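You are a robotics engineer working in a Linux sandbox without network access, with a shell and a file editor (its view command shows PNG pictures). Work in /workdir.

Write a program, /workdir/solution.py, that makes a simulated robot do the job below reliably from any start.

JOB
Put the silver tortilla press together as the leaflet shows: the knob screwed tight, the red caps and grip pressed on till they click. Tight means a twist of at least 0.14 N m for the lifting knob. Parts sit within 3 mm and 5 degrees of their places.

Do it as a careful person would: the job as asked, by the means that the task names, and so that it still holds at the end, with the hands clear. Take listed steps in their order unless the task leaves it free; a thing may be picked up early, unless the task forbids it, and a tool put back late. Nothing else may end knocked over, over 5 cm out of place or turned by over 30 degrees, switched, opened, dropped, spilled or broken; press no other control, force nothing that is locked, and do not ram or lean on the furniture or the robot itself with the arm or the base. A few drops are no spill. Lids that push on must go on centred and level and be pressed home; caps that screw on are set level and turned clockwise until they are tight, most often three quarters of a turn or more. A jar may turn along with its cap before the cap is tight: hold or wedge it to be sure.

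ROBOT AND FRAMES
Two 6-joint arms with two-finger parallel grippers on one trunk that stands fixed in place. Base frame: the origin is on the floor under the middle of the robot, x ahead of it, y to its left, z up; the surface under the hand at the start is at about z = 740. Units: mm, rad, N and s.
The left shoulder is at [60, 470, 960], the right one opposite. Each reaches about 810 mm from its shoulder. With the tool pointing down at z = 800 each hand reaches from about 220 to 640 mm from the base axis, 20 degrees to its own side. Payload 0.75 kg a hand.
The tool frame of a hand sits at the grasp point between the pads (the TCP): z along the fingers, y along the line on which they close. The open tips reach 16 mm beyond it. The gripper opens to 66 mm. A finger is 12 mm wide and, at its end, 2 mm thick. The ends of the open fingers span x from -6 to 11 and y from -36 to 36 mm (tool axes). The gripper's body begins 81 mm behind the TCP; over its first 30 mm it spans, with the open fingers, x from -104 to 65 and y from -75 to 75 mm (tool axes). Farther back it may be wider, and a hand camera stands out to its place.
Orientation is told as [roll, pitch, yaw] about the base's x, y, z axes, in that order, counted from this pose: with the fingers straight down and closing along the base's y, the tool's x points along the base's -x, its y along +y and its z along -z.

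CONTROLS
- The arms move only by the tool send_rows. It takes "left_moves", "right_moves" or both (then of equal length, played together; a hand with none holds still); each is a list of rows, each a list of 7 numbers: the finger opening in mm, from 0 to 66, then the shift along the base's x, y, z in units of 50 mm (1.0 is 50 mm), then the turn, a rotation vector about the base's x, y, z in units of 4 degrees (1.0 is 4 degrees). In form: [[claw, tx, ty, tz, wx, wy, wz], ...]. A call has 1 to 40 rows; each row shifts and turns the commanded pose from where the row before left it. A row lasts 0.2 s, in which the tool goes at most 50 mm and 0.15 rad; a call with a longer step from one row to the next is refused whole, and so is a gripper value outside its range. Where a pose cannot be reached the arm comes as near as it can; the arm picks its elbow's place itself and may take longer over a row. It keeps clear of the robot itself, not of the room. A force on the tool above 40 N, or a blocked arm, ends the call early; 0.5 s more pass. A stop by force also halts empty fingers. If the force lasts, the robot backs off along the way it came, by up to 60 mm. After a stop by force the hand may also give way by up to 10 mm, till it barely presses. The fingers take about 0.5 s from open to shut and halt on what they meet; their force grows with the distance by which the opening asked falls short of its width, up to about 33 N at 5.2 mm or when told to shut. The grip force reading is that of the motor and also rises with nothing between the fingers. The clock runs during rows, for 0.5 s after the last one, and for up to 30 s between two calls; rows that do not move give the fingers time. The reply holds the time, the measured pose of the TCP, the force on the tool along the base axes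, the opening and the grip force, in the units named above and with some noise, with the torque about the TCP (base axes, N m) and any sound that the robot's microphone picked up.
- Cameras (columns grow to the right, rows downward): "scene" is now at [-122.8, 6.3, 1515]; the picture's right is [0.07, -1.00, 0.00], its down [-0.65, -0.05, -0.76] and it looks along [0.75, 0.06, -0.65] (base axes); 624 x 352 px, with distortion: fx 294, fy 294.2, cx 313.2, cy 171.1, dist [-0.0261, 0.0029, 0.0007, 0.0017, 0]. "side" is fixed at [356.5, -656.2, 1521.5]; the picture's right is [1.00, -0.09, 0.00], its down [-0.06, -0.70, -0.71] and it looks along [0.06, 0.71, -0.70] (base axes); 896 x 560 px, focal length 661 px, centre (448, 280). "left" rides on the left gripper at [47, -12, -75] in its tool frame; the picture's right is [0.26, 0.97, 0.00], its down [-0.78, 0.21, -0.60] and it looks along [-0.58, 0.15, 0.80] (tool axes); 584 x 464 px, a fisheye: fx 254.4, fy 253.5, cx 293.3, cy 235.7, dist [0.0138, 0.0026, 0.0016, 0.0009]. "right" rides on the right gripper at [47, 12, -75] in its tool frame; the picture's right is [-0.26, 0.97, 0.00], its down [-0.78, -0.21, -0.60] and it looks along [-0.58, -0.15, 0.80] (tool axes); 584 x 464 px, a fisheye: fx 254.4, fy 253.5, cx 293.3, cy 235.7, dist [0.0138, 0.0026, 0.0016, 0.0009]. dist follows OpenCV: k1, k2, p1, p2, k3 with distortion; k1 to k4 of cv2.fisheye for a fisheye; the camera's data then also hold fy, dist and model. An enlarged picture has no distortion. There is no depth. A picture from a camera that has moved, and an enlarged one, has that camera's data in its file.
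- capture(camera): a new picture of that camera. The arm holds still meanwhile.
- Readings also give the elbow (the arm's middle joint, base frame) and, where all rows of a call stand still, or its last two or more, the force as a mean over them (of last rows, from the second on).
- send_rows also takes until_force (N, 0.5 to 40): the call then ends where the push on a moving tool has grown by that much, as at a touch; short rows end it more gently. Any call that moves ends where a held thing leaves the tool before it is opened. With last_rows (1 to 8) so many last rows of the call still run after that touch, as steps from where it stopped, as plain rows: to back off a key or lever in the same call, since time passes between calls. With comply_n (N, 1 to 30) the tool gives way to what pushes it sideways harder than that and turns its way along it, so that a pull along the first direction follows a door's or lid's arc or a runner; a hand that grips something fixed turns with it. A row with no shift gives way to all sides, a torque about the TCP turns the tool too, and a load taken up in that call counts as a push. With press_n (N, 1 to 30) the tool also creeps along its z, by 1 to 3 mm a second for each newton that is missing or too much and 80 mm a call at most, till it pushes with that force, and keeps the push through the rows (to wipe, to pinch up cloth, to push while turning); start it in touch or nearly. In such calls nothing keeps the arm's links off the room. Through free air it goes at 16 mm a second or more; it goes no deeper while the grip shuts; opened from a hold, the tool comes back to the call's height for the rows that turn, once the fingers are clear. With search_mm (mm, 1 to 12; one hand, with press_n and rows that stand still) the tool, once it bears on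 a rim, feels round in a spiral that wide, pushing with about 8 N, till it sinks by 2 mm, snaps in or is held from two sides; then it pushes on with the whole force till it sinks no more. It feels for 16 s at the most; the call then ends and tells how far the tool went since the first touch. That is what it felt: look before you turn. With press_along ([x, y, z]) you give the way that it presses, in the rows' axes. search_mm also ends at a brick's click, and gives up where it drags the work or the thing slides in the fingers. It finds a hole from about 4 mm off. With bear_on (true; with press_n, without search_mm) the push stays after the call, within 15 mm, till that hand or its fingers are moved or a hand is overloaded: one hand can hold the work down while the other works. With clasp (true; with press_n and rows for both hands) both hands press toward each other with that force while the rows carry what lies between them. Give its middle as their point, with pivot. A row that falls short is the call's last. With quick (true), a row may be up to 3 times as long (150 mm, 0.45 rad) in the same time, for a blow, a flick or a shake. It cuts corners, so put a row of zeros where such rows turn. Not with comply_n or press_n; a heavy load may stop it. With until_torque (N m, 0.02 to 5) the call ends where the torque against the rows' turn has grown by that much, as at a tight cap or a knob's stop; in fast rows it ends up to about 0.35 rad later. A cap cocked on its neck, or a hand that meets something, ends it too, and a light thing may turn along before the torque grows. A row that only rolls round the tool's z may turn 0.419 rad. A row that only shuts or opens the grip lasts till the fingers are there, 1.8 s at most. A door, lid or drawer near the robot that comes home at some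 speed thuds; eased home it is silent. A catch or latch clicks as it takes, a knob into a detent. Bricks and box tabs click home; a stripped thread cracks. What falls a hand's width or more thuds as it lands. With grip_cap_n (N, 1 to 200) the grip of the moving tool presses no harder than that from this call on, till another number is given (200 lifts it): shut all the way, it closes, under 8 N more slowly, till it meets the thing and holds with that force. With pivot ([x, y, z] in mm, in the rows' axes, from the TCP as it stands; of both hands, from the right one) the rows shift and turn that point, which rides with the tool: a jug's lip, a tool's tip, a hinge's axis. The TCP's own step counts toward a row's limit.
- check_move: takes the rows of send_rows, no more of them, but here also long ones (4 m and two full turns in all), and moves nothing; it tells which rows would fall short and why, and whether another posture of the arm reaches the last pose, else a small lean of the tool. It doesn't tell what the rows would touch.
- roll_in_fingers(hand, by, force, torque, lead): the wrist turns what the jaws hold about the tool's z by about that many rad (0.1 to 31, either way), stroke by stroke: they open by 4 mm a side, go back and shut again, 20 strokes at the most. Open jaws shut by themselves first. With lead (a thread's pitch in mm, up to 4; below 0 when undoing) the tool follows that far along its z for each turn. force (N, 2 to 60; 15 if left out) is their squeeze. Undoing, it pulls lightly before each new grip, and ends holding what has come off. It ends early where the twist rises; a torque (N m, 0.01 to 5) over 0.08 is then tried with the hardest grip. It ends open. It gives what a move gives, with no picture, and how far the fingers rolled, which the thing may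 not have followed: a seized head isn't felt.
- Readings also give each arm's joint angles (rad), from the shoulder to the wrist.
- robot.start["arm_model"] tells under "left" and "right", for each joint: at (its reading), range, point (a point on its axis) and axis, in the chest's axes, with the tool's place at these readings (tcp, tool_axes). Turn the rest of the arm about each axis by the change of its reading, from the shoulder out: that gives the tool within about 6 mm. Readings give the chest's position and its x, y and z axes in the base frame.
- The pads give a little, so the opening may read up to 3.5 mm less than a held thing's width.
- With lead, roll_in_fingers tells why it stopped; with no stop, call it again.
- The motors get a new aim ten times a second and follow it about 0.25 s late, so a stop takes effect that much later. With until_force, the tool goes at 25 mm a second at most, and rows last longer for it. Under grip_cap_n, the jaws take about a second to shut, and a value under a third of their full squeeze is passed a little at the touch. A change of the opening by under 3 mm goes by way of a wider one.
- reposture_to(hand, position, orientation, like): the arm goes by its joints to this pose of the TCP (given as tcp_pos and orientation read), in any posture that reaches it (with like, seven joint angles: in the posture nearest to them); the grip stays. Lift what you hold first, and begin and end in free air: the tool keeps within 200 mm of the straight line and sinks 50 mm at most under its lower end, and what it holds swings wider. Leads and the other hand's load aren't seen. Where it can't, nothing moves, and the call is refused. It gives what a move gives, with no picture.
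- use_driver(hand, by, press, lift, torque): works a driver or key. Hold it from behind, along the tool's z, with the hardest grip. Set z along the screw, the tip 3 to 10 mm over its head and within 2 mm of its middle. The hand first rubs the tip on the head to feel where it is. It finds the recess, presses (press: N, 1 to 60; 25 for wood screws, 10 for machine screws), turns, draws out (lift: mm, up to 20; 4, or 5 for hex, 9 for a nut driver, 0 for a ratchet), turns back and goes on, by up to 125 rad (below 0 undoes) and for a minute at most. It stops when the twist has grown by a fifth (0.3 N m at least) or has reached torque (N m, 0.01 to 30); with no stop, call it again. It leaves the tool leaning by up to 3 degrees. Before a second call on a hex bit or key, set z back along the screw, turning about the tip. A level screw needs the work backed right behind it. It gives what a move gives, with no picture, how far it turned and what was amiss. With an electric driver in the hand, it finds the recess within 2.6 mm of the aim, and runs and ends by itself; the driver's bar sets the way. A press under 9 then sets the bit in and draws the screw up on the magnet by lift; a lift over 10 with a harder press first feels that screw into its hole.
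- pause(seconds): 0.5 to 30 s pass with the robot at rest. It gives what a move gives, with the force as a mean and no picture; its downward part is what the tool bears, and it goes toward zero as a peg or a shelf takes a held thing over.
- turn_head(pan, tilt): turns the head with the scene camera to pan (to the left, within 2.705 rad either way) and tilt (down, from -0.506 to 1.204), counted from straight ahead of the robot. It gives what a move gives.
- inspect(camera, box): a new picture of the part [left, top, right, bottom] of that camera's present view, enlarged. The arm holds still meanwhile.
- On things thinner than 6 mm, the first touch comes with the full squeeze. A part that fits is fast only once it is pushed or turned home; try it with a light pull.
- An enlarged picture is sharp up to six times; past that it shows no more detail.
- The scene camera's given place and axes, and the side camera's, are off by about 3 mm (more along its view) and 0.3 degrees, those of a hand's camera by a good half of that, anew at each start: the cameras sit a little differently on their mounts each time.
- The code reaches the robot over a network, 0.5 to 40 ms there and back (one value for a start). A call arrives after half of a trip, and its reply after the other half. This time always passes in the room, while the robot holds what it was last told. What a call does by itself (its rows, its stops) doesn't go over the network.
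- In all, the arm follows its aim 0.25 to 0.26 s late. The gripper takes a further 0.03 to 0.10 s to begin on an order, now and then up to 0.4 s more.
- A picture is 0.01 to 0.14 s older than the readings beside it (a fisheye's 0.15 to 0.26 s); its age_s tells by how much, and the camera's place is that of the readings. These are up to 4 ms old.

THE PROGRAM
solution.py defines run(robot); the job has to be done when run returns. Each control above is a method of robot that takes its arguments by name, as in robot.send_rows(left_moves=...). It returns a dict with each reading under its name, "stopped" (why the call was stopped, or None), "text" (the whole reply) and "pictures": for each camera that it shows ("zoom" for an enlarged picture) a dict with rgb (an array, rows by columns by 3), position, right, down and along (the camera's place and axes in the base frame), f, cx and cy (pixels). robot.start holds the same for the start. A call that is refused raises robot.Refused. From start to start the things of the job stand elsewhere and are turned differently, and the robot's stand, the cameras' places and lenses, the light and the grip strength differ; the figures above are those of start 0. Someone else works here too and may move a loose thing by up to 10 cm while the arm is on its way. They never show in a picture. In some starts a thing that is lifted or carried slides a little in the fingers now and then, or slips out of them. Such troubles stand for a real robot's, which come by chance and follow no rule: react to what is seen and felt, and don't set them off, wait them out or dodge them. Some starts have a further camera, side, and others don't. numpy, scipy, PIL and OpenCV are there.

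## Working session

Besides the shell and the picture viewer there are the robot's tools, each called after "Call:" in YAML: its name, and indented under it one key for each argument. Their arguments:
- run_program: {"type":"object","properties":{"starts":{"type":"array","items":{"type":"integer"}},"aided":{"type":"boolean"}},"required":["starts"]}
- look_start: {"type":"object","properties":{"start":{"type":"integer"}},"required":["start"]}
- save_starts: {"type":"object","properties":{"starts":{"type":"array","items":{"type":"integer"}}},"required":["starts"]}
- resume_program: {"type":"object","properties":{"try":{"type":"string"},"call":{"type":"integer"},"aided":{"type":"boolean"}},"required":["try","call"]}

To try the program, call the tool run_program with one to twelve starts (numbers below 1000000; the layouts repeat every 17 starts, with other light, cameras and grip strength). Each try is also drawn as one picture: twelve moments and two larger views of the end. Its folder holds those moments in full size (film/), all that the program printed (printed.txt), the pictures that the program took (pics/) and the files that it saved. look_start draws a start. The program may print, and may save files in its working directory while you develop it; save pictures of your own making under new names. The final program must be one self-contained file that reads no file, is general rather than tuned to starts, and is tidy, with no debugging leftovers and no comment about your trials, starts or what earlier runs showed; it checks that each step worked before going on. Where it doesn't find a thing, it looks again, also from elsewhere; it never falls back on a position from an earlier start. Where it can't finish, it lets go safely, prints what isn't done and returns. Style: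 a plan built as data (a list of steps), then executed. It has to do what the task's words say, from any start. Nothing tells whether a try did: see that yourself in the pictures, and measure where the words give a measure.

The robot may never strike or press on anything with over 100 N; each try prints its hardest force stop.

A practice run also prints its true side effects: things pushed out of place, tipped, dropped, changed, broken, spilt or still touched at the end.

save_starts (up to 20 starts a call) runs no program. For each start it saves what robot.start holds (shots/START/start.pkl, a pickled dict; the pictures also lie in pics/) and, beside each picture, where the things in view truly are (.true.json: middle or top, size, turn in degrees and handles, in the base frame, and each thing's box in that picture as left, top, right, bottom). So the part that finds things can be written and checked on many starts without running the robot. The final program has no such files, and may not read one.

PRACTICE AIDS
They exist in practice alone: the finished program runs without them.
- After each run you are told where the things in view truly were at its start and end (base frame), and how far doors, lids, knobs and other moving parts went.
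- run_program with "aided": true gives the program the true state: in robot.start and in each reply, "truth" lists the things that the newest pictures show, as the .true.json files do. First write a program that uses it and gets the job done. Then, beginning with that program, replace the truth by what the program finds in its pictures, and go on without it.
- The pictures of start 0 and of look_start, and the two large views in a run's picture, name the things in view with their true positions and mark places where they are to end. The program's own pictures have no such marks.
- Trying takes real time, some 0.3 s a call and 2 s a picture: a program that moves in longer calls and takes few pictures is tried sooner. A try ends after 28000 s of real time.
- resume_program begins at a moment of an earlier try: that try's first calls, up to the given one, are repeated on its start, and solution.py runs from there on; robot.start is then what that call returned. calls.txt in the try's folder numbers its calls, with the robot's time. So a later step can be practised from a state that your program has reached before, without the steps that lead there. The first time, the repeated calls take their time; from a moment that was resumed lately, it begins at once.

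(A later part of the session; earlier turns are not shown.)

```bash
cd /workdir; cat src/k_geom.py src/k_cam.py src/k_solid.py
```

```text
import cv2
import numpy as np
from scipy.spatial import ConvexHull
from scipy.spatial.distance import cdist
from scipy.spatial.transform import Rotation

X, Y, Z = np.eye(3)
DOWN = np.diag([-1.0, 1.0, -1.0])


def vec(*a):
    return np.array(a, float)


def unit(v):
    v = np.asarray(v, float)
    return v / (np.linalg.norm(v, axis=-1, keepdims=True) + 1e-12)


def norm(v):
    return float(np.linalg.norm(v))


def rot(w):
    x, y, z = w
    a = (x * x + y * y + z * z) ** 0.5
    if a < 1e-12:
        return np.eye(3)
    k = np.array([[0, -z, y], [z, 0, -x], [-y, x, 0]]) / a
    return np.eye(3) + np.sin(a) * k + (1 - np.cos(a)) * k @ k


def rotvec(R):
    return Rotation.from_matrix(R).as_rotvec()


def pose(R=None, p=(0, 0, 0)):
    T = np.eye(4)
    if R is not None:
        T[:3, :3] = R
    T[:3, 3] = p
    return T


def inv(T):
    return pose(T[:3, :3].T, -T[:3, :3].T @ T[:3, 3])


def apply(T, p):
    return np.asarray(p, float) @ T[:3, :3].T + T[:3, 3]


def shifted(T, d):
    return pose(T[:3, :3], T[:3, 3] + d)


def tool_frame(z, y):
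    z = unit(z)
    y = unit(y - (y @ z) * z)
    return np.column_stack([np.cross(y, z), y, z])


def wrap(a):
    return (a + np.pi) % (2 * np.pi) - np.pi
class View:
    """A picture with its camera: projects points of the base frame and casts rays."""

    def __init__(self, pic):
        self.rgb = pic['rgb']
        self.height, self.width = self.rgb.shape[:2]
        u, _, vt = np.linalg.svd(np.column_stack([pic['right'], pic['down'], pic['along']]))
        self.T = pose(u @ vt, pic['position'])
        self.f = vec(pic['f'], pic.get('fy', pic['f']))
        self.c = vec(pic['cx'], pic['cy']) - 0.5
        self.model = pic.get('model') if pic.get('dist') is not None else None
        self.dist = np.array(pic['dist'], float) if self.model else None
        self.levels = {}

    def level(self, n, tone='any'):
        """The picture halved n times, as colours with the dark tones spread or as the strength of one tone."""
        if (n, tone) not in self.levels:
            if n:
                image = cv2.pyrDown(self.level(n - 1, tone))
            elif tone == 'red':
                c = self.level(0)
                image = 1.5 * np.clip(c[..., 0] - np.maximum(c[..., 1], c[..., 2]), 0, 90)
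            elif tone == 'dark':
                image = -1.5 * self.level(0).max(-1)
            else:
                image = 16 * np.sqrt(cv2.GaussianBlur(self.rgb.astype(np.float32), (0, 0), 0.8) + 8)
            self.levels[n, tone] = image
        return self.levels[n, tone]

    def edge_maps(self, n, tone):
        """For sixteen directions of an edge's normal, how much each pixel of a level looks like such an edge."""
        if ('edges', n, tone) not in self.levels:
            image = self.level(n, tone)
            gx, gy = (np.atleast_3d(cv2.Sobel(image, -1, k, 1 - k) / 8) for k in (1, 0))
            slopes = [np.cos(a) * gx + np.sin(a) * gy for a in np.arange(16, dtype=np.float32) * np.float32(np.pi / 8)]
            sizes = [np.linalg.norm(g, axis=-1) for g in slopes[:8]]
            maps = []
            for k, slope in enumerate(slopes):
                clean = np.maximum(sizes[k % 8] - 1.2 * sizes[(k + 4) % 8], 0) ** 2
                clean *= tone == 'any' or slope[..., 0] < 0
                edge = clean / (clean + (25.0 if tone == 'any' else 100.0))
                maps.append(cv2.GaussianBlur(edge, (0, 0), 0.8) - 0.8 * cv2.GaussianBlur(edge, (0, 0), 5))
            self.levels['edges', n, tone] = np.array(maps)
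        return self.levels['edges', n, tone]

    def pixels(self, q):
        """Pixels of points given in the camera's frame."""
        if self.model == 'fisheye':
            r = np.hypot(q[..., 0], q[..., 1]) + 1e-9
            t = np.arctan2(r, q[..., 2])
            k, t2 = self.dist, t * t
            xy = q[..., :2] * (t * (1 + t2 * (k[0] + t2 * (k[1] + t2 * (k[2] + t2 * k[3])))) / r)[..., None]
        else:
            xy = q[..., :2] / np.maximum(q[..., 2:], 1e-3)
            if self.model:
                k1, k2, p1, p2, k3 = self.dist
                x, y = xy[..., 0], xy[..., 1]
                r2 = np.minimum(x * x + y * y, 4.0)
                g = 1 + r2 * (k1 + r2 * (k2 + r2 * k3))
                xy = np.stack([x * g + 2 * p1 * x * y + p2 * (r2 + 2 * x * x),
                               y * g + p1 * (r2 + 2 * y * y) + 2 * p2 * x * y], -1)
        return xy * self.f + self.c

    def project(self, p):
        return self.pixels(apply(inv(self.T), p))

    def rays(self, uv):
        xy = (np.asarray(uv, float) - self.c) / self.f
        if self.model == 'fisheye':
            td = np.linalg.norm(xy, axis=-1, keepdims=True) + 1e-9
            k, t = self.dist, td
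            for _ in range(6):
                t2 = t * t
                t = td / (1 + t2 * (k[0] + t2 * (k[1] + t2 * (k[2] + t2 * k[3]))))
            q = np.concatenate([xy / td * np.sin(t), np.cos(t)], -1)
        else:
            q = np.concatenate([xy, np.ones(xy.shape[:-1] + (1,))], -1)
            for _ in range(6 if self.model else 0):
                q[..., :2] += xy - (self.pixels(q) - self.c) / self.f
        return unit(q) @ self.T[:3, :3].T

    def on_level(self, uv, z):
        d = self.rays(uv)
        return self.T[:3, 3] + d * ((z - self.T[2, 3]) / d[..., 2])[..., None]

    def inside(self, uv, margin=0):
        lit = self.model != 'fisheye' or np.linalg.norm(uv - self.c, axis=-1) < self.width / 2 - 6 - margin
        return lit & (uv >= margin).all(-1) & (uv <= vec(self.width, self.height) - 1 - margin).all(-1)

    def sample(self, image, uv):
        uv = uv.astype(np.float32)
        return cv2.remap(image, uv[..., 0], uv[..., 1], cv2.INTER_LINEAR, borderMode=cv2.BORDER_REPLICATE)
def across(a):
    u = unit(np.cross(a, X if abs(a[0]) < 0.8 else Y))
    return u, np.cross(a, u)


class Solid:
    """A part as a union of convex hulls and turned pieces, with the edges that a camera sees of it."""

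    def __init__(self, step, tone='any'):
        self.step, self.tone = step, tone
        self.hulls, self.rods, self.cones, self.rows = [], [], [], []

    def _edge(self, p, t, n1, n2, fillet, inner):
        """inner: weight of the edge where it is not on the outline."""
        tail = np.tile([fillet, inner], (len(p), 1))
        self.rows.append(np.hstack([p] + [np.broadcast_to(a, p.shape) for a in (t, n1, n2)] + [tail]))

    def hull(self, points, fillet=0.0, inner=1.0):
        h = ConvexHull(points)
        eq = h.equations
        self.hulls.append(eq[np.sort(np.unique(eq.round(3) + 0.0, axis=0, return_index=True)[1])])
        seen = {}
        for i, around in enumerate(h.neighbors):
            for j in around:
                if eq[i, :3] @ eq[j, :3] < 0.995:
                    pair = sorted((eq[i, :3], eq[j, :3]), key=lambda n: n @ (1.0, 0.37, 0.11))
                    seen[tuple(sorted(set(h.simplices[i]) & set(h.simplices[j])))] = pair
        for (a, b), (n1, n2) in sorted(seen.items()):
            a, b = h.points[a], h.points[b]
            n = int(norm(b - a) / self.step + 0.63)
            if n:
                self._edge(a + np.outer((np.arange(n) + 0.5) / n, b - a), unit(b - a), n1, n2, fillet, inner)
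        return self

    def box(self, xs, ys, zs, fillet=0.0, inner=1.0, T=np.eye(4)):
        return self.hull(apply(T, [(x, y, z) for x in xs for y in ys for z in zs]), fillet, inner)

    def prism(self, xs, outline, fillet=0.0, inner=1.0, T=np.eye(4)):
        return self.hull(apply(T, [(x, y, z) for x in xs for y, z in outline]), fillet, inner)

    def _circle(self, axis, r):
        u, v = across(axis)
        n = max(14, int(2 * np.pi * r / self.step + 0.37))
        a = (np.arange(n)[:, None] + 0.31) * 2 * np.pi / n
        return np.cos(a) * u + np.sin(a) * v, np.cos(a) * v - np.sin(a) * u

    def turned(self, origin, axis, profile):
        """profile: (height, radius, fillet, inner) of each corner, in rising height."""
        origin = np.array(origin, float)
        line = [(profile[0][0], 0.0)] + [c[:2] for c in profile] + [(profile[-1][0], 0.0)]
        normals = [unit([a[1] - b[1], b[0] - a[0]]) for a, b in zip(line, line[1:])]
        for i, (h, r, fillet, inner) in enumerate(profile):
            out, along = self._circle(axis, r)
            n1, n2 = (n[0] * axis + n[1] * out for n in normals[i:i + 2])
            self._edge(origin + h * axis + r * out, along, n1, n2, fillet, inner)
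        for a, b in zip(profile, profile[1:]):
            if b[0] > a[0]:
                self.rods.append([*origin, *axis, a[0], b[0], min(a[1], b[1]) - 0.25 * max(a[2], b[2])])
                self.cones.append((origin, axis, a, b))
        return self

    def rod(self, origin, axis, heights, r, fillet=0.0, inner=1.0):
        return self.turned(origin, axis, [(h, r, fillet, inner) for h in heights])

    def ring(self, centre, normal, r, inner=1.0):
        """A circle drawn on a face, such as the mouth of a hole."""
        out, along = self._circle(normal, r)
        self._edge(centre + r * out, along, normal, normal, 0.0, inner)
        return self

    def done(self):
        """Packs the pieces and drops the edges that are buried or lie flush in the union."""
        most = max([len(h) for h in self.hulls] + [1])
        self.planes = np.array([np.vstack([h] + [h[:1]] * (most - len(h))) for h in self.hulls]).reshape(-1, most, 4)
        self.rods = np.array(self.rods).reshape(-1, 9)
        self.every = rows = np.vstack(self.rows)
        p, t, n1, n2 = (rows[:, i:i + 3] for i in (0, 3, 6, 9))
        mark = (n1 * n2).sum(1) > 0.9999
        probes = [p + 0.4 * n + 1.2 * np.cross(n, t) * np.sign((np.cross(n, t) * m).sum(1))[:, None]
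                  for n, m in ((n1, n2), (n2, n1))]
        flush = np.any([self.depth(q - 0.8 * n) > 0 for q, n in zip(probes, (n1, n2))], 0)
        buried = self.depth(p + 0.5 * unit(n1 + n2)) > 0
        self.keep = ~buried & (mark | ~flush)
        self.edges = rows[self.keep]
        self.low, self.high = p.min(0), p.max(0)
        self.centre = (self.low + self.high) / 2
        self.radius = np.linalg.norm(p - self.centre, axis=1).max()
        return self

    def _radial(self, p):
        d = p[:, None] - self.rods[:, :3]
        h = (d * self.rods[:, 3:6]).sum(-1)
        return h, d - h[..., None] * self.rods[:, 3:6]

    def depth(self, p):
        """How deep the points lie in the part; outside, minus about their distance from it."""
        inside = [-(np.einsum('hkc,nc->nhk', self.planes[..., :3], p) + self.planes[..., 3]).max(-1)]
        h, out = self._radial(p)
        inside.append(np.minimum(np.minimum(h - self.rods[:, 6], self.rods[:, 7] - h),
                                 self.rods[:, 8] - np.linalg.norm(out, axis=-1)))
        return np.hstack(inside).max(1)

    def hides(self, p, eye, shrink=0.45):
        """Whether the part lies between each point and the eye."""
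        hidden = np.zeros(len(p), bool)
        if len(self.planes):
            flat = self.planes.reshape(-1, 4)
            a = (p @ flat[:, :3].T + flat[:, 3] + shrink).reshape(len(p), *self.planes.shape[:2])
            b = self.planes[..., :3] @ eye + self.planes[..., 3] + shrink
            t = a / (a - b + 1e-9)
            enter = np.where(a > 0, np.where(b > 0, 2.0, t), 0.0).max(-1)
            leave = np.where((a <= 0) & (b > 0), t, 1.0).min(-1)
            hidden |= (enter < leave).any(1)
        if len(self.rods):
            h, out = self._radial(p)
            h1, out1 = self._radial(eye[None])
            d = out1 - out
            a, b = (d * d).sum(-1) + 1e-9, (d * out).sum(-1)
            root = b * b - a * ((out * out).sum(-1) - (self.rods[:, 8] - shrink) ** 2)
            span = np.sqrt(np.maximum(root, 0))
            t0, t1 = ((self.rods[:, k] + s - h) / (h1 - h + 1e-9) for k, s in ((6, shrink), (7, -shrink)))
            enter = np.maximum(np.maximum((-b - span) / a, np.minimum(t0, t1)), 0)
            leave = np.minimum(np.minimum((-b + span) / a, np.maximum(t0, t1)), 1)
            hidden |= (enter < leave).any(1)
        return hidden

    def outline(self, eye):
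        """Edge points as seen from the eye, with tangents, weights and, on the outline, outward normals."""
        e = self.edges
        p, t, n1, n2, fillet = e[:, :3], e[:, 3:6], e[:, 6:9], e[:, 9:12], e[:, 12:13]
        look = unit(eye - p)
        f1, f2 = (n1 * look).sum(1), (n2 * look).sum(1)
        rim = (f1 * f2 < 0)[:, None]
        side = unit(np.cross(t, look))
        side *= np.sign((side * (n1 + n2)).sum(1))[:, None]
        core = p - fillet * (n1 + n2) / (1.0 + (n1 * n2).sum(1))[:, None]
        found = [np.hstack([core + fillet * np.where(rim, side, unit(n1 + n2)), t, side * rim,
                            np.where(rim, 1.0, e[:, 13:]) * (np.maximum(f1, f2) > 0.08)[:, None]])]
        for origin, axis, a, b in self.cones:
            n = int((b[0] - a[0] - a[2] - b[2]) / self.step + 0.63)
            if n < 1:
                continue
            d = eye - origin
            flat = d - (d @ axis) * axis
            slope = (b[1] - a[1]) / (b[0] - a[0])
            c = (a[1] + slope * (d @ axis - a[0])) / (norm(flat) + 1e-9)
            h = a[0] + a[2] + (np.arange(n)[:, None] + 0.5) / n * (b[0] - a[0] - a[2] - b[2])
            u = unit(flat)
            w = vec(axis[1] * u[2] - axis[2] * u[1], axis[2] * u[0] - axis[0] * u[2], axis[0] * u[1] - axis[1] * u[0])
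            for sign in (1, -1):
                out = c * u + sign * np.sqrt(max(1 - c * c, 0)) * w
                row = np.empty((n, 10))
                row[:, :3] = origin + h * axis + (a[1] + slope * (h - a[0])) * out
                row[:, 3:] = [*unit(axis + slope * out), *unit(out - slope * axis), abs(c) < 0.97]
                found.append(row)
        return np.vstack(found)
```

```bash
cd /workdir; cat src/k_fit.py src/k_parts.py
```

```text
class Frame:
    """A pose in its parent's frame, which a fit may change within a spread (mm and rad, its own axes)."""

    def __init__(self, T, spread=None, parent=None, solid=None):
        self.T, self.start, self.parent, self.solid = T.copy(), T.copy(), parent, solid
        self.spread = None if spread is None else np.repeat(spread, 6 // len(spread)).astype(float)
        self.score = self.count = 0.0

    @property
    def world(self):
        return self.T if self.parent is None else self.parent.world @ self.T

    def loose(self):
        above = [] if self.parent is None else self.parent.loose()
        return above + ([] if self.spread is None else [self])

    def moved(self):
        d = inv(self.start) @ self.T
        return np.r_[d[:3, 3], rotvec(d[:3, :3])]


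def visible_edges(view, camera, body, blockers):
    """The body's edge points that the view shows: (points, tangents, outward normals, weights) in the camera."""
    eye = camera.world[:3, 3]
    T = body.world
    e = body.solid.outline(apply(inv(T), eye))
    M = inv(camera.world) @ T
    q = apply(M, e[:, :3])
    e = e[(e[:, 9] > 0) & (q[:, 2] > 8) & view.inside(view.pixels(q), 4)]
    if body.solid.tone != 'any':
        e = e[np.abs(e[:, 6:9]).sum(1) + (e[:, 9] > 0.99) > 0]
    for other in [body] + [b for b in blockers if b is not body]:
        back = inv(other.world)
        if len(e):
            e = e[~other.solid.hides(apply(back @ T, e[:, :3]), apply(back, eye))]
    return apply(M, e[:, :3]), e[:, 3:6] @ M[:3, :3].T, e[:, 6:9] @ M[:3, :3].T, e[:, 9]


class Match:
    """Picture edges found across the edges of one body in one view."""

    def __init__(self, view, camera, body, blockers, reach):
        self.view, self.camera, self.body = view, camera, body
        q, t, out, self.weight = visible_edges(view, camera, body, blockers)
        self.local = apply(inv(body.world) @ camera.world, q)
        if not len(q):
            return
        self.uv = view.pixels(q)
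        along = unit(view.pixels(q + 0.2 * t) - self.uv)
        self.normal = along[:, ::-1] * (1, -1)
        facing = np.sign(((view.pixels(q + 0.2 * out) - self.uv) * self.normal).sum(1))
        self.scale = view.f[0] / np.median(np.linalg.norm(q, axis=1))
        step = max(0.6, reach * self.scale / 9)
        level = int(np.clip(np.log2(step) + 0.3, 0, 3))
        s = np.arange(-24, 25) * step
        image = view.level(level, body.solid.tone)
        centre = self.uv[:, None] + s[:, None] * self.normal[:, None]
        gap = max(1.5, step) * along[:, None]
        lanes = [view.sample(image, (centre + k * gap) / 2 ** level).reshape(len(q), len(s), -1) for k in (-1, 0, 1)]
        mean = sum(lanes) / 3
        slope = (mean[:, 2:] - mean[:, :-2]) / (2 * step / 2 ** level)
        g = np.linalg.norm(slope, axis=-1)
        crossing = np.linalg.norm(lanes[2] - lanes[0], axis=-1)[:, 1:-1] / (2 * max(1.5, step) / 2 ** level)
        clean = np.maximum(g - 1.2 * crossing, 0)
        if body.solid.tone != 'any':
            clean *= slope[..., 0] * facing[:, None] <= 0
        lo, mid, hi = g[:, :-2], g[:, 1:-1], g[:, 2:]
        peak = (mid > lo) & (mid >= hi)
        clean = clean[:, 1:-1] ** 2
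        self.strength = peak * clean / (clean + 16.0)
        self.offset = s[2:-2] + step * np.clip(0.5 * (lo - hi) / np.minimum(lo - 2 * mid + hi, -1e-6), -0.5, 0.5)
        best = np.argsort(-self.strength, axis=1)[:, :10]
        self.strength, self.offset = (np.take_along_axis(a, best, 1) for a in (self.strength, self.offset))

    def pull(self, reach):
        """For each point, the pixels to its likely edge and the trust in them."""
        q = apply(inv(self.camera.world) @ self.body.world, self.local)
        uv = self.view.pixels(q)
        gap = self.offset - ((uv - self.uv) * self.normal).sum(1)[:, None]
        sigma = max(reach * self.scale, 0.9)
        a = self.strength * np.exp(-0.5 * (gap / sigma) ** 2)
        total = a.sum(1) + 1e-9
        slope = np.stack([((self.view.pixels(q + 0.05 * e) - uv) * self.normal).sum(1) / 0.05 for e in (X, Y, Z)], 1)
        return (a * gap).sum(1) / total, self.weight * total / (total + 0.25), slope, sigma, a.max(1)

    def rows(self, slope, frames):
        p = apply(self.body.world, self.local)
        slope = slope @ self.camera.world[:3, :3].T
        J = np.zeros((len(p), 6 * len(frames)))
        for sign, chain in ((1, self.body.loose()), (-1, self.camera.loose())):
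            for f in chain:
                T, i = f.world, 6 * frames.index(f)
                s = slope @ T[:3, :3]
                J[:, i:i + 6] += sign * np.hstack([s, np.cross(apply(inv(T), p), s)])
        return J


def adjust(matches, frames, reach):
    prior = np.concatenate([np.maximum(f.spread, 1e-5) for f in frames] + [[]]) ** -2.0
    for _ in range(4 if frames else 0):
        H = np.diag(prior)
        g = -prior * np.concatenate([f.moved() for f in frames])
        for m in matches:
            gap, trust, slope, sigma, _ = m.pull(reach)
            J = m.rows(slope, frames)
            w = trust / (2.0 * sigma) ** 2
            H += (J.T * w) @ J
            g += (J.T * w) @ gap
        for f, d in zip(frames, 1.3 * np.linalg.solve(H, g).reshape(-1, 6)):
            f.T = f.T @ pose(rot(d[3:]), d[:3])


def loose_frames(shots, bodies):
    return list(dict.fromkeys(f for x in list(bodies) + [c for _, c in shots] for f in x.loose()))


def fit(shots, bodies, blockers=(), reach=6.0, finest=0.25):
    """Moves the loose frames till the bodies' edges lie on those of the (view, camera) shots; scores each body."""
    blockers = list(bodies) + list(blockers)
    while True:
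        matches = [m for m in (Match(v, c, b, blockers, reach) for v, c in shots for b in bodies) if len(m.local)]
        adjust(matches, loose_frames(shots, bodies), reach)
        if reach <= finest:
            break
        reach = max(reach * 0.55, finest)
    for m in matches:
        m.count, m.hits = m.weight.sum(), m.weight @ m.pull(1.3 * reach)[4]
    for b in bodies:
        b.count = sum(m.count for m in matches if m.body is b)
        b.score = sum(m.hits for m in matches if m.body is b) / (b.count + 3)
    return matches


def sweep_scores(view, camera, body, blockers, shifts, level, most=160):
    """How well the body's edges lie on the picture's for each of its shifts in the room."""
    q, t, out, weight = (a[::len(a) // most + 1] for a in visible_edges(view, camera, body, blockers))
    if len(q) < 8:
        return np.zeros(len(shifts))
    uv = view.pixels(q)
    normal = (view.pixels(q + 0.2 * t) - uv)[:, ::-1] * (1, -1)
    normal *= np.where(((view.pixels(q + 0.2 * out) - uv) * normal).sum(1) < 0, -1, 1)[:, None]
    way = np.rint(np.arctan2(normal[:, 1], normal[:, 0]) * 8 / np.pi).astype(int) % 16
    maps = view.edge_maps(level, body.solid.tone)
    uv = np.rint(view.pixels(q + (shifts @ camera.world[:3, :3])[:, None]) / 2 ** level).astype(int)
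    u, v = np.clip(uv[..., 0], 0, maps.shape[2] - 1), np.clip(uv[..., 1], 0, maps.shape[1] - 1)
    return maps[way, v, u] @ weight / (weight.sum() + 3)


def grid(u, v, span, step):
    a = np.arange(-int(span / step + 0.5), int(span / step + 0.5) + 1) * step
    return (a[:, None, None] * u + a[None, :, None] * v).reshape(-1, 3)


def seek(view, camera, body, blockers, span, turns):
    """Looks for the body within span mm of its pose and turned by one of the rotation vectors; gives the best match."""
    T, eye = body.world, Frame(camera.world)
    middle = apply(T, body.solid.centre)
    sight = middle - eye.T[:3, 3]
    scale = view.f[0] / max(norm(sight), 40)
    level = int(np.clip(np.log2(min(span / 10, body.solid.radius / 7) * scale) + 0.3, 0, 2))
    step = 1.4 * 2 ** level / scale
    deep = min(span / 2, 0.07 * norm(sight))
    shifts = np.vstack([grid(*across(unit(sight)), span, step) + k * deep * unit(sight) for k in (-1, 0, 1)])
    blockers, found = [b for b in blockers if b is not body], []
    for w in turns:
        trial = Frame(pose(rot(w) @ T[:3, :3], middle + rot(w) @ (T[:3, 3] - middle)), solid=body.solid)
        scores = sweep_scores(view, eye, trial, blockers, shifts, level) - 0.02 * (shifts ** 2).sum(1) / span ** 2
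        for _ in range(2):
            i = scores.argmax()
            found.append((scores[i], shifted(trial.T, shifts[i])))
            scores[np.linalg.norm(np.cross(shifts - shifts[i], unit(sight)), axis=1) < 3 * step] = -1
    best = None
    for _, T in sorted(found, key=lambda x: -x[0])[:3]:
        centre = Frame(pose(None, apply(T, body.solid.centre)), (8.0, 0.06))
        for m in fit([(view, eye)], [Frame(inv(centre.T) @ T, parent=centre, solid=body.solid)], blockers, 1.5 * step, 0.4):
            if best is None or m.body.score > best.body.score:
                best = m
    return best


def track(shots, bodies, blockers, span, turns):
    """Like fit, from a poorer guess: each body is first sought in each picture by itself."""
    matches = []
    for view, camera in shots:
        for body in bodies:
            m = seek(view, camera, body, list(bodies) + list(blockers), span, turns(body))
            if m is not None and m.body.score > 0.4 and m.count > 15:
                m.body, m.camera = body, camera
                matches.append(m)
    for reach in (span, span / 2, span / 4, 3.0, 1.5):
        adjust(matches, loose_frames(shots, bodies), reach)
    return fit(shots, bodies, blockers, 2.0)
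TABLE, BOARD_TOP = 740.0, 752.0
FORK, HINGE_Z, PIVOT_Z, DISC_Z = 110.0, 44.0, 80.0, 26.0
STUD = vec(-47.1, -35.1, 11.2)


def turn(degrees):
    return pose(rot(Z * np.radians(degrees)))


def base_solid():
    """Origin under the middle of the disc; the low fork lies along +y, the tall one along -y."""
    s = Solid(3.0).rod((0, 0, 0), Z, (16.5, DISC_Z), 86, 0.3)
    for end, height, gap in ((1, HINGE_Z, 16.3), (-1, PIVOT_Z, 8.3)):
        ear = (end * (FORK - 13), end * (FORK + 13))
        s.box((-24.2, 24.2), (end * 70, end * (FORK - 11)), (12, 24), 1.1, 0.3)
        s.box((-24.2, 24.2), ear, (12, height - 11), 1.1, 0.5)
        for k in (-1, 1):
            s.box((k * gap, k * 24.2), ear, (height - 14, height), 1.1, 0.5)
            s.rod((0, end * FORK, height), X, sorted((k * gap, k * 24.2)), 13, 1.1, 0.6)
            s.ring(vec(k * 24.2, end * FORK, height), k * X, 5.8).ring(vec(k * gap, end * FORK, height), -k * X, 5.8)
            lug = [(80.6, 25), (80.6, 27.7), (83.6, 30.7), (85.6, 30.7), (85.6, 25)]
            s.prism((-12, 12), lug, 0.3, 0.4, turn(90 - 90 * end + 50 * k))
            s.turned((k * 56, end * 56, 0), Z, [(0, 9, 0.3, 1), (3, 9, 0, 1), (16.5, 8, 0, 0)])
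    return s.done()


def lower_solid():
    """Origin under the middle of the disc; the tabs stand on the x axis."""
    s = Solid(3.0).rod((0, 0, 0), Z, (0, 5), 80, 0.4, 0.6)
    for k in (-1, 1):
        s.box((k * 70, k * 103.1), (-14, 14), (0, 5), 0.5, 0.4)
        s.box((k * 91, k * 103.1), (-14, 14), (4, 27.7), 2.4, 0.4)
    return s.done()


def upper_solid():
    """Origin under the middle of the disc; the rib runs along y to the knuckle."""
    s = Solid(3.0).turned((0, 0, 0), Z, [(0, 80, 0.8, 0.5), (6.6, 80, 2.3, 0.4)])
    s.prism((-5.8, 5.8), [(-74.1, 5.6), (-74.1, 30), (-65.5, 40), (35, 40), (71.7, 14), (71.7, 5.6)], 1, 0.6)
    s.box((-16.1, 16.1), (71, 105.4), (4.7, 15.2), 1.2, 0.5).rod((0, 110.4, 11.7), X, (-16, 16), 10.9, 0.5, 0.7)
    for k in (-1, 1):
        s.ring(vec(k * 16, 110.4, 11.7), k * X, 5.8)
    s.rod(STUD * (1, 1, 0), Z, (5.6, STUD[2]), 11, 0.2, 1)
    return s.turned(STUD, Z, [(-1, 3, 0, 0), (10.9, 3, 0, 0.5), (11.9, 2, 0, 0.5)]).done()


def lever_solid():
    """Origin in the eye, whose hole runs along x; the bar runs along y to the tang."""
    s = Solid(2.5).rod((0, 0, 0), X, (-8, 8), 10.9, 0.5, 0.7).box((-6.9, 6.9), (7, 164.5), (-6.9, 6.9), 1.0, 0.5)
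    for k in (-1, 1):
        s.ring(vec(k * 8, 0, 0), k * X, 5.8)
    return s.turned((0, 0, 0), Y, [(163.5, 5.5, 0, 0), (198.5, 5.5, 0, 0.5), (200, 4, 0, 0.5)]).done()


def pin_solid():
    """This and the other round parts have their origin at the end that goes on first, and z towards the other end."""
    s = Solid(1.6).turned((0, 0, 0), Z, [(0, 2.8, 0, 0.3), (1.5, 4, 0, 0.3), (61, 4, 0, 0)])
    return s.rod((0, 0, 0), Z, (60, 80), 10.9, 0.6, 0.2).done()


def cap_solid():
    return Solid(1.6, 'red').turned((0, 0, 0), Z, [(0, 10.9, 0.8, 0), (18, 10.9, 1.75, 0)]).done()


def grip_solid():
    return Solid(2.0, 'red').turned((0, 0, 0), Z, [(0, 11.75, 0.8, 0), (78, 12.25, 6, 0)]).done()


def knob_solid():
    s = Solid(1.6, 'dark').rod((0, 0, 0), Z, (0, 16), 9, 0.5, 0)
    return s.turned((0, 0, 0), Z, [(15, 14.8, 1, 0), (27, 14.8, 2.7, 0)]).done()


def finger_solid(k):
    """The space that one finger of the shut hand hides, in the tool's frame."""
    corners = ((-6.5, 19, 4), (8, 19, 4), (-31, -50, 21), (27, -45, 21))
    s = Solid(20.0).hull([(x, k * ((17 - z) * 0.085 + y), z) for x, z, thick in corners for y in (-1.2, thick)])
    return s.box((-36, 30), (k * 4, k * 32), (-75, -48)).done()


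def palm_solid():
    s = Solid(50.0).box((-26, 34), (-77, 77), (-104, -79)).box((-112, -20), (-25, 25), (-148, -97))
    return s.rod((0, 0, 0), Z, (-235, -100), 38).done()


def block(xs, ys, zs):
    return Solid(300.0).box(xs, ys, zs).done()
```

```bash
cd /workdir; cat src/k_kin.py src/k_arm.py
```

```text
UPPER_ARM, FOREARM, HAND, ELBOW_BEND = 305.94, 300.0, 199.7, 0.1974
LIMITS = np.array([[-3.05, 3.05], [-1.81, 1.22], [0.2, 3.10], [-3.05, 3.05], [-1.83, 2.19], [-3.05, 3.05]])


class Chain:
    """Kinematics of one arm; q holds waist, shoulder, elbow, forearm roll, wrist pitch and wrist roll."""

    def __init__(self, side):
        self.sign = 1 if side == 'right' else -1
        self.shoulder = vec(60, -470 * self.sign, 960)

    def links(self, q):
        """Elbow, wrist, forearm axes and tool pose."""
        waist = rot(Z * self.sign * q[0])
        elbow = self.shoulder + waist @ rot(Y * (q[1] + ELBOW_BEND)) @ Z * UPPER_ARM
        fore = waist @ rot(Y * (q[1] + q[2]))
        wrist = elbow + fore[:, 2] * FOREARM
        R = fore @ rot(Z * self.sign * q[3]) @ rot(Y * q[4]) @ rot(Z * self.sign * q[5])
        return elbow, wrist, fore, pose(R, wrist + R[:, 2] * HAND)

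    def forward(self, q):
        return self.links(q)[3]

    def jacobian(self, q):
        elbow, wrist, fore, T = self.links(q)
        bend = fore @ rot(Z * self.sign * q[3]) @ Y
        axes = np.array([Z * self.sign, fore[:, 1], fore[:, 1], fore[:, 2] * self.sign, bend, T[:3, 2] * self.sign])
        points = np.array([self.shoulder, self.shoulder, elbow, wrist, wrist, wrist])
        return np.vstack([np.cross(axes, T[:3, 3] - points).T, axes.T])

    def stretch(self, T):
        return norm(T[:3, 3] - HAND * T[:3, 2] - self.shoulder)

    def solve(self, T, margin=0.0):
        """The postures that reach the pose, the joints that far within their limits."""
        w = T[:3, 3] - HAND * T[:3, 2] - self.shoulder
        d = norm(w)
        if not 120 < d < UPPER_ARM + FOREARM - 0.5:
            return []
        heading = np.arctan2(w[1], w[0])
        upper = np.arccos(w[2] / d) - np.arccos((UPPER_ARM ** 2 + d * d - FOREARM ** 2) / (2 * UPPER_ARM * d))
        fore = upper + np.arccos((d * d - UPPER_ARM ** 2 - FOREARM ** 2) / (2 * UPPER_ARM * FOREARM))
        M = (rot(Z * heading) @ rot(Y * fore)).T @ T[:3, :3]
        found = []
        for s in (1, -1):
            q = vec(self.sign * heading, upper - ELBOW_BEND, fore - upper + ELBOW_BEND,
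                    self.sign * np.arctan2(s * M[1, 2], s * M[0, 2]), s * np.arccos(np.clip(M[2, 2], -1, 1)),
                    self.sign * np.arctan2(s * M[2, 1], -s * M[2, 0]))
            if (q > LIMITS[:, 0] + margin).all() and (q < LIMITS[:, 1] - margin).all():
                found.append(q)
        return found

    def near(self, T, q, margin=0.0):
        """The posture for the pose that lies next to q, or None."""
        found = [p for p in self.solve(T, margin) if np.abs(p - q)[3:].max() < 1.5]
        return min(found, key=lambda p: norm(p - q)) if found else None
STIFFNESS = vec(150, 140, 200, 45, 100, 11) * 1e3
BAND = vec(2.5, 18.5, 5.5, 1.5, 2, 1) * 1e-3


class Arm:
    """One arm: keeps the commanded pose, and leads each joint by its friction and by the force that it is to exert."""

    def __init__(self, robot, side, reply):
        self.robot, self.side, self.chain = robot, side, Chain(side)
        self.claw, self.trim = 66.0, np.zeros(6)
        self.read(reply)
        self.rest()

    def rest(self):
        """After a stop the robot aims at where the arm is."""
        self.aim, self.heading, self.lead, self.exert = self.q.copy(), np.zeros(6), np.zeros(6), np.zeros(3)

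    def read(self, reply):
        s = self.side
        self.reply = reply
        self.T = pose(Rotation.from_euler('xyz', reply[s + '_orientation']).as_matrix() @ DOWN, reply[s + '_tcp_pos'])
        self.q = np.delete(reply[s + '_joint angles'], 2)
        self.force = np.array(reply[s + '_contact_force'])
        self.torque = np.array(reply[s + '_wrist_torque'])
        self.width = reply[s + '_gripper_width']

    def rows(self, aims):
        """The rows that take the command through the aims."""
        rows, T = [], self.chain.forward(self.aim + self.lead)
        for q in aims:
            self.aim, self.lead = q, self.exert @ self.chain.jacobian(q)[:3] / STIFFNESS
            N = self.chain.forward(q + self.lead)
            d, w = N[:3, 3] - T[:3, 3], rotvec(N[:3, :3] @ T[:3, :3].T)
            rolls = norm(d) < 0.01 and norm(np.cross(w, N[:3, 2])) < 1e-5
            n = int(max(1, np.ceil(norm(d) / 49), np.ceil(norm(w) / (0.41 if rolls else 0.147))))
            rows += [[float(self.claw), *(d / n / 50).tolist(), *(np.degrees(w) / n / 4).tolist()]] * n
            T = N
        return rows

    def send(self, rows, **options):
        reply = self.robot.send_rows(**{self.side + '_moves': rows}, **options)
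        self.read(reply)
        log('send', self.side, len(rows), options, reply)
        return reply

    def follow(self, path, still=0, touching=False, **options):
        """Plays a path of postures, one a row; tells whether it ran to its end."""
        turned_at, heading, aims = self.q.copy(), self.heading.copy(), []
        q, aim = self.q, self.aim
        for p in path:
            moves = np.abs(p - q) > 0.9e-3
            turned_at = np.where(moves & (np.sign(p - q) != heading), q, turned_at)
            heading = np.where(moves, np.sign(p - q), heading)
            aim = np.where(moves, p + BAND * heading + self.trim, aim)
            q = np.where(moves, p, q)
            aims.append(aim)
        if not self.play(aims + aims[-1:] * still, **options):
            return False
        if not touching:
            moved = (self.q - turned_at) * heading > 2.2e-3
            lag = aim - self.trim - self.q
            self.trim = np.clip(self.trim + lag - np.where(moved, BAND * heading, np.clip(lag, -BAND, BAND)), -0.06, 0.06)
            heading = np.where(moved | (heading == self.heading), heading, 0)
        log('follow', self.side, path[-1], self.q, self.trim)
        self.heading = heading
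        return True

    def play(self, aims, **options):
        rows = self.rows(aims)
        for i in range(0, len(rows), 40):
            reply = self.send(rows[i:i + 40], **options)
            if reply['stopped'] or 'out of reach' in reply['text']:
                log('short', reply['text'])
                if not reply['stopped']:
                    self.resync()
                self.rest()
                return False
        return True

    def resync(self):
        """Sets the commanded pose to the measured one."""
        s, now = self.side, self.reply
        self.read(self.robot.reposture_to(hand=s, position=now[s + '_tcp_pos'], orientation=now[s + '_orientation'],
                                          like=now[s + '_joint angles']))

    def line(self, T, step=30.0, turn=0.12, start=None):
        """Postures along the straight way to a pose, or None where the arm cannot follow it."""
        q = self.q if start is None else start
        A = self.chain.forward(q)
        d, w = T[:3, 3] - A[:3, 3], rotvec(T[:3, :3] @ A[:3, :3].T)
        n, path = int(max(1, np.ceil(norm(d) / step), np.ceil(norm(w) / turn))), []
        for k in range(1, n + 1):
            q = self.chain.near(pose(rot(w * k / n) @ A[:3, :3], A[:3, 3] + d * k / n), q)
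            if q is None:
                return None
            path.append(q)
        return path

    def sweep(self, postures, step=42.0, turn=0.135):
        """Postures along the way by the joints through the given ones, eased at both ends."""
        knots = [self.q] + list(postures)
        fine = np.vstack([self.q] + [np.linspace(a, b, 13)[1:] for a, b in zip(knots, knots[1:])])
        poses = [self.chain.forward(q) for q in fine]
        cost = [max(norm(b[:3, 3] - a[:3, 3]) / step, norm(rotvec(b[:3, :3] @ a[:3, :3].T)) / turn,
                    np.abs(p - q).max() / 0.25, 1e-6) for a, b, p, q in zip(poses, poses[1:], fine, fine[1:])]
        s = np.r_[0, np.cumsum(cost)]
        speed = np.r_[0.45, np.ones(max(0, int(np.ceil(s[-1] - 0.9)))), 0.45]
        at = np.cumsum(speed) / speed.sum() * s[-1]
        return list(np.column_stack([np.interp(at, s, fine[:, j]) for j in range(6)]))

    def settle(self, q, within=1.0, point=(0, 0, 0), tries=4):
        """Corrects the posture till a point of the tool is read within so many mm of its place.

        Small errors are made up without the shoulder, which has the most friction."""
        for _ in range(tries):
            J = self.chain.jacobian(q)
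            J = np.vstack([J[:3] + np.cross(J[3:].T, self.T[:3, :3] @ point).T, 45 * J[3:]])
            e = J @ (q - self.q)
            if norm(e) < 1.2 * within:
                break
            step = q - self.q
            if abs(step[1]) < 0.008:
                J[:, 1] = 0
                step = np.linalg.solve(J.T @ J + 150 * np.eye(6), J.T @ e)
            self.follow([self.q + 0.85 * step], still=1)

    def roll(self, angle, step, **options):
        """Turns the last joint alone, clockwise as seen along the tool, to the angle."""
        goal = np.r_[self.aim[:5], self.chain.sign * angle]
        return self.play(np.linspace(self.aim, goal, int(norm(goal - self.aim) / step) + 2)[1:], **options)

    def grip(self, claw, wait=1, **options):
        self.claw = claw
        return self.send([[float(claw), 0, 0, 0, 0, 0, 0]] * wait, **options)
```

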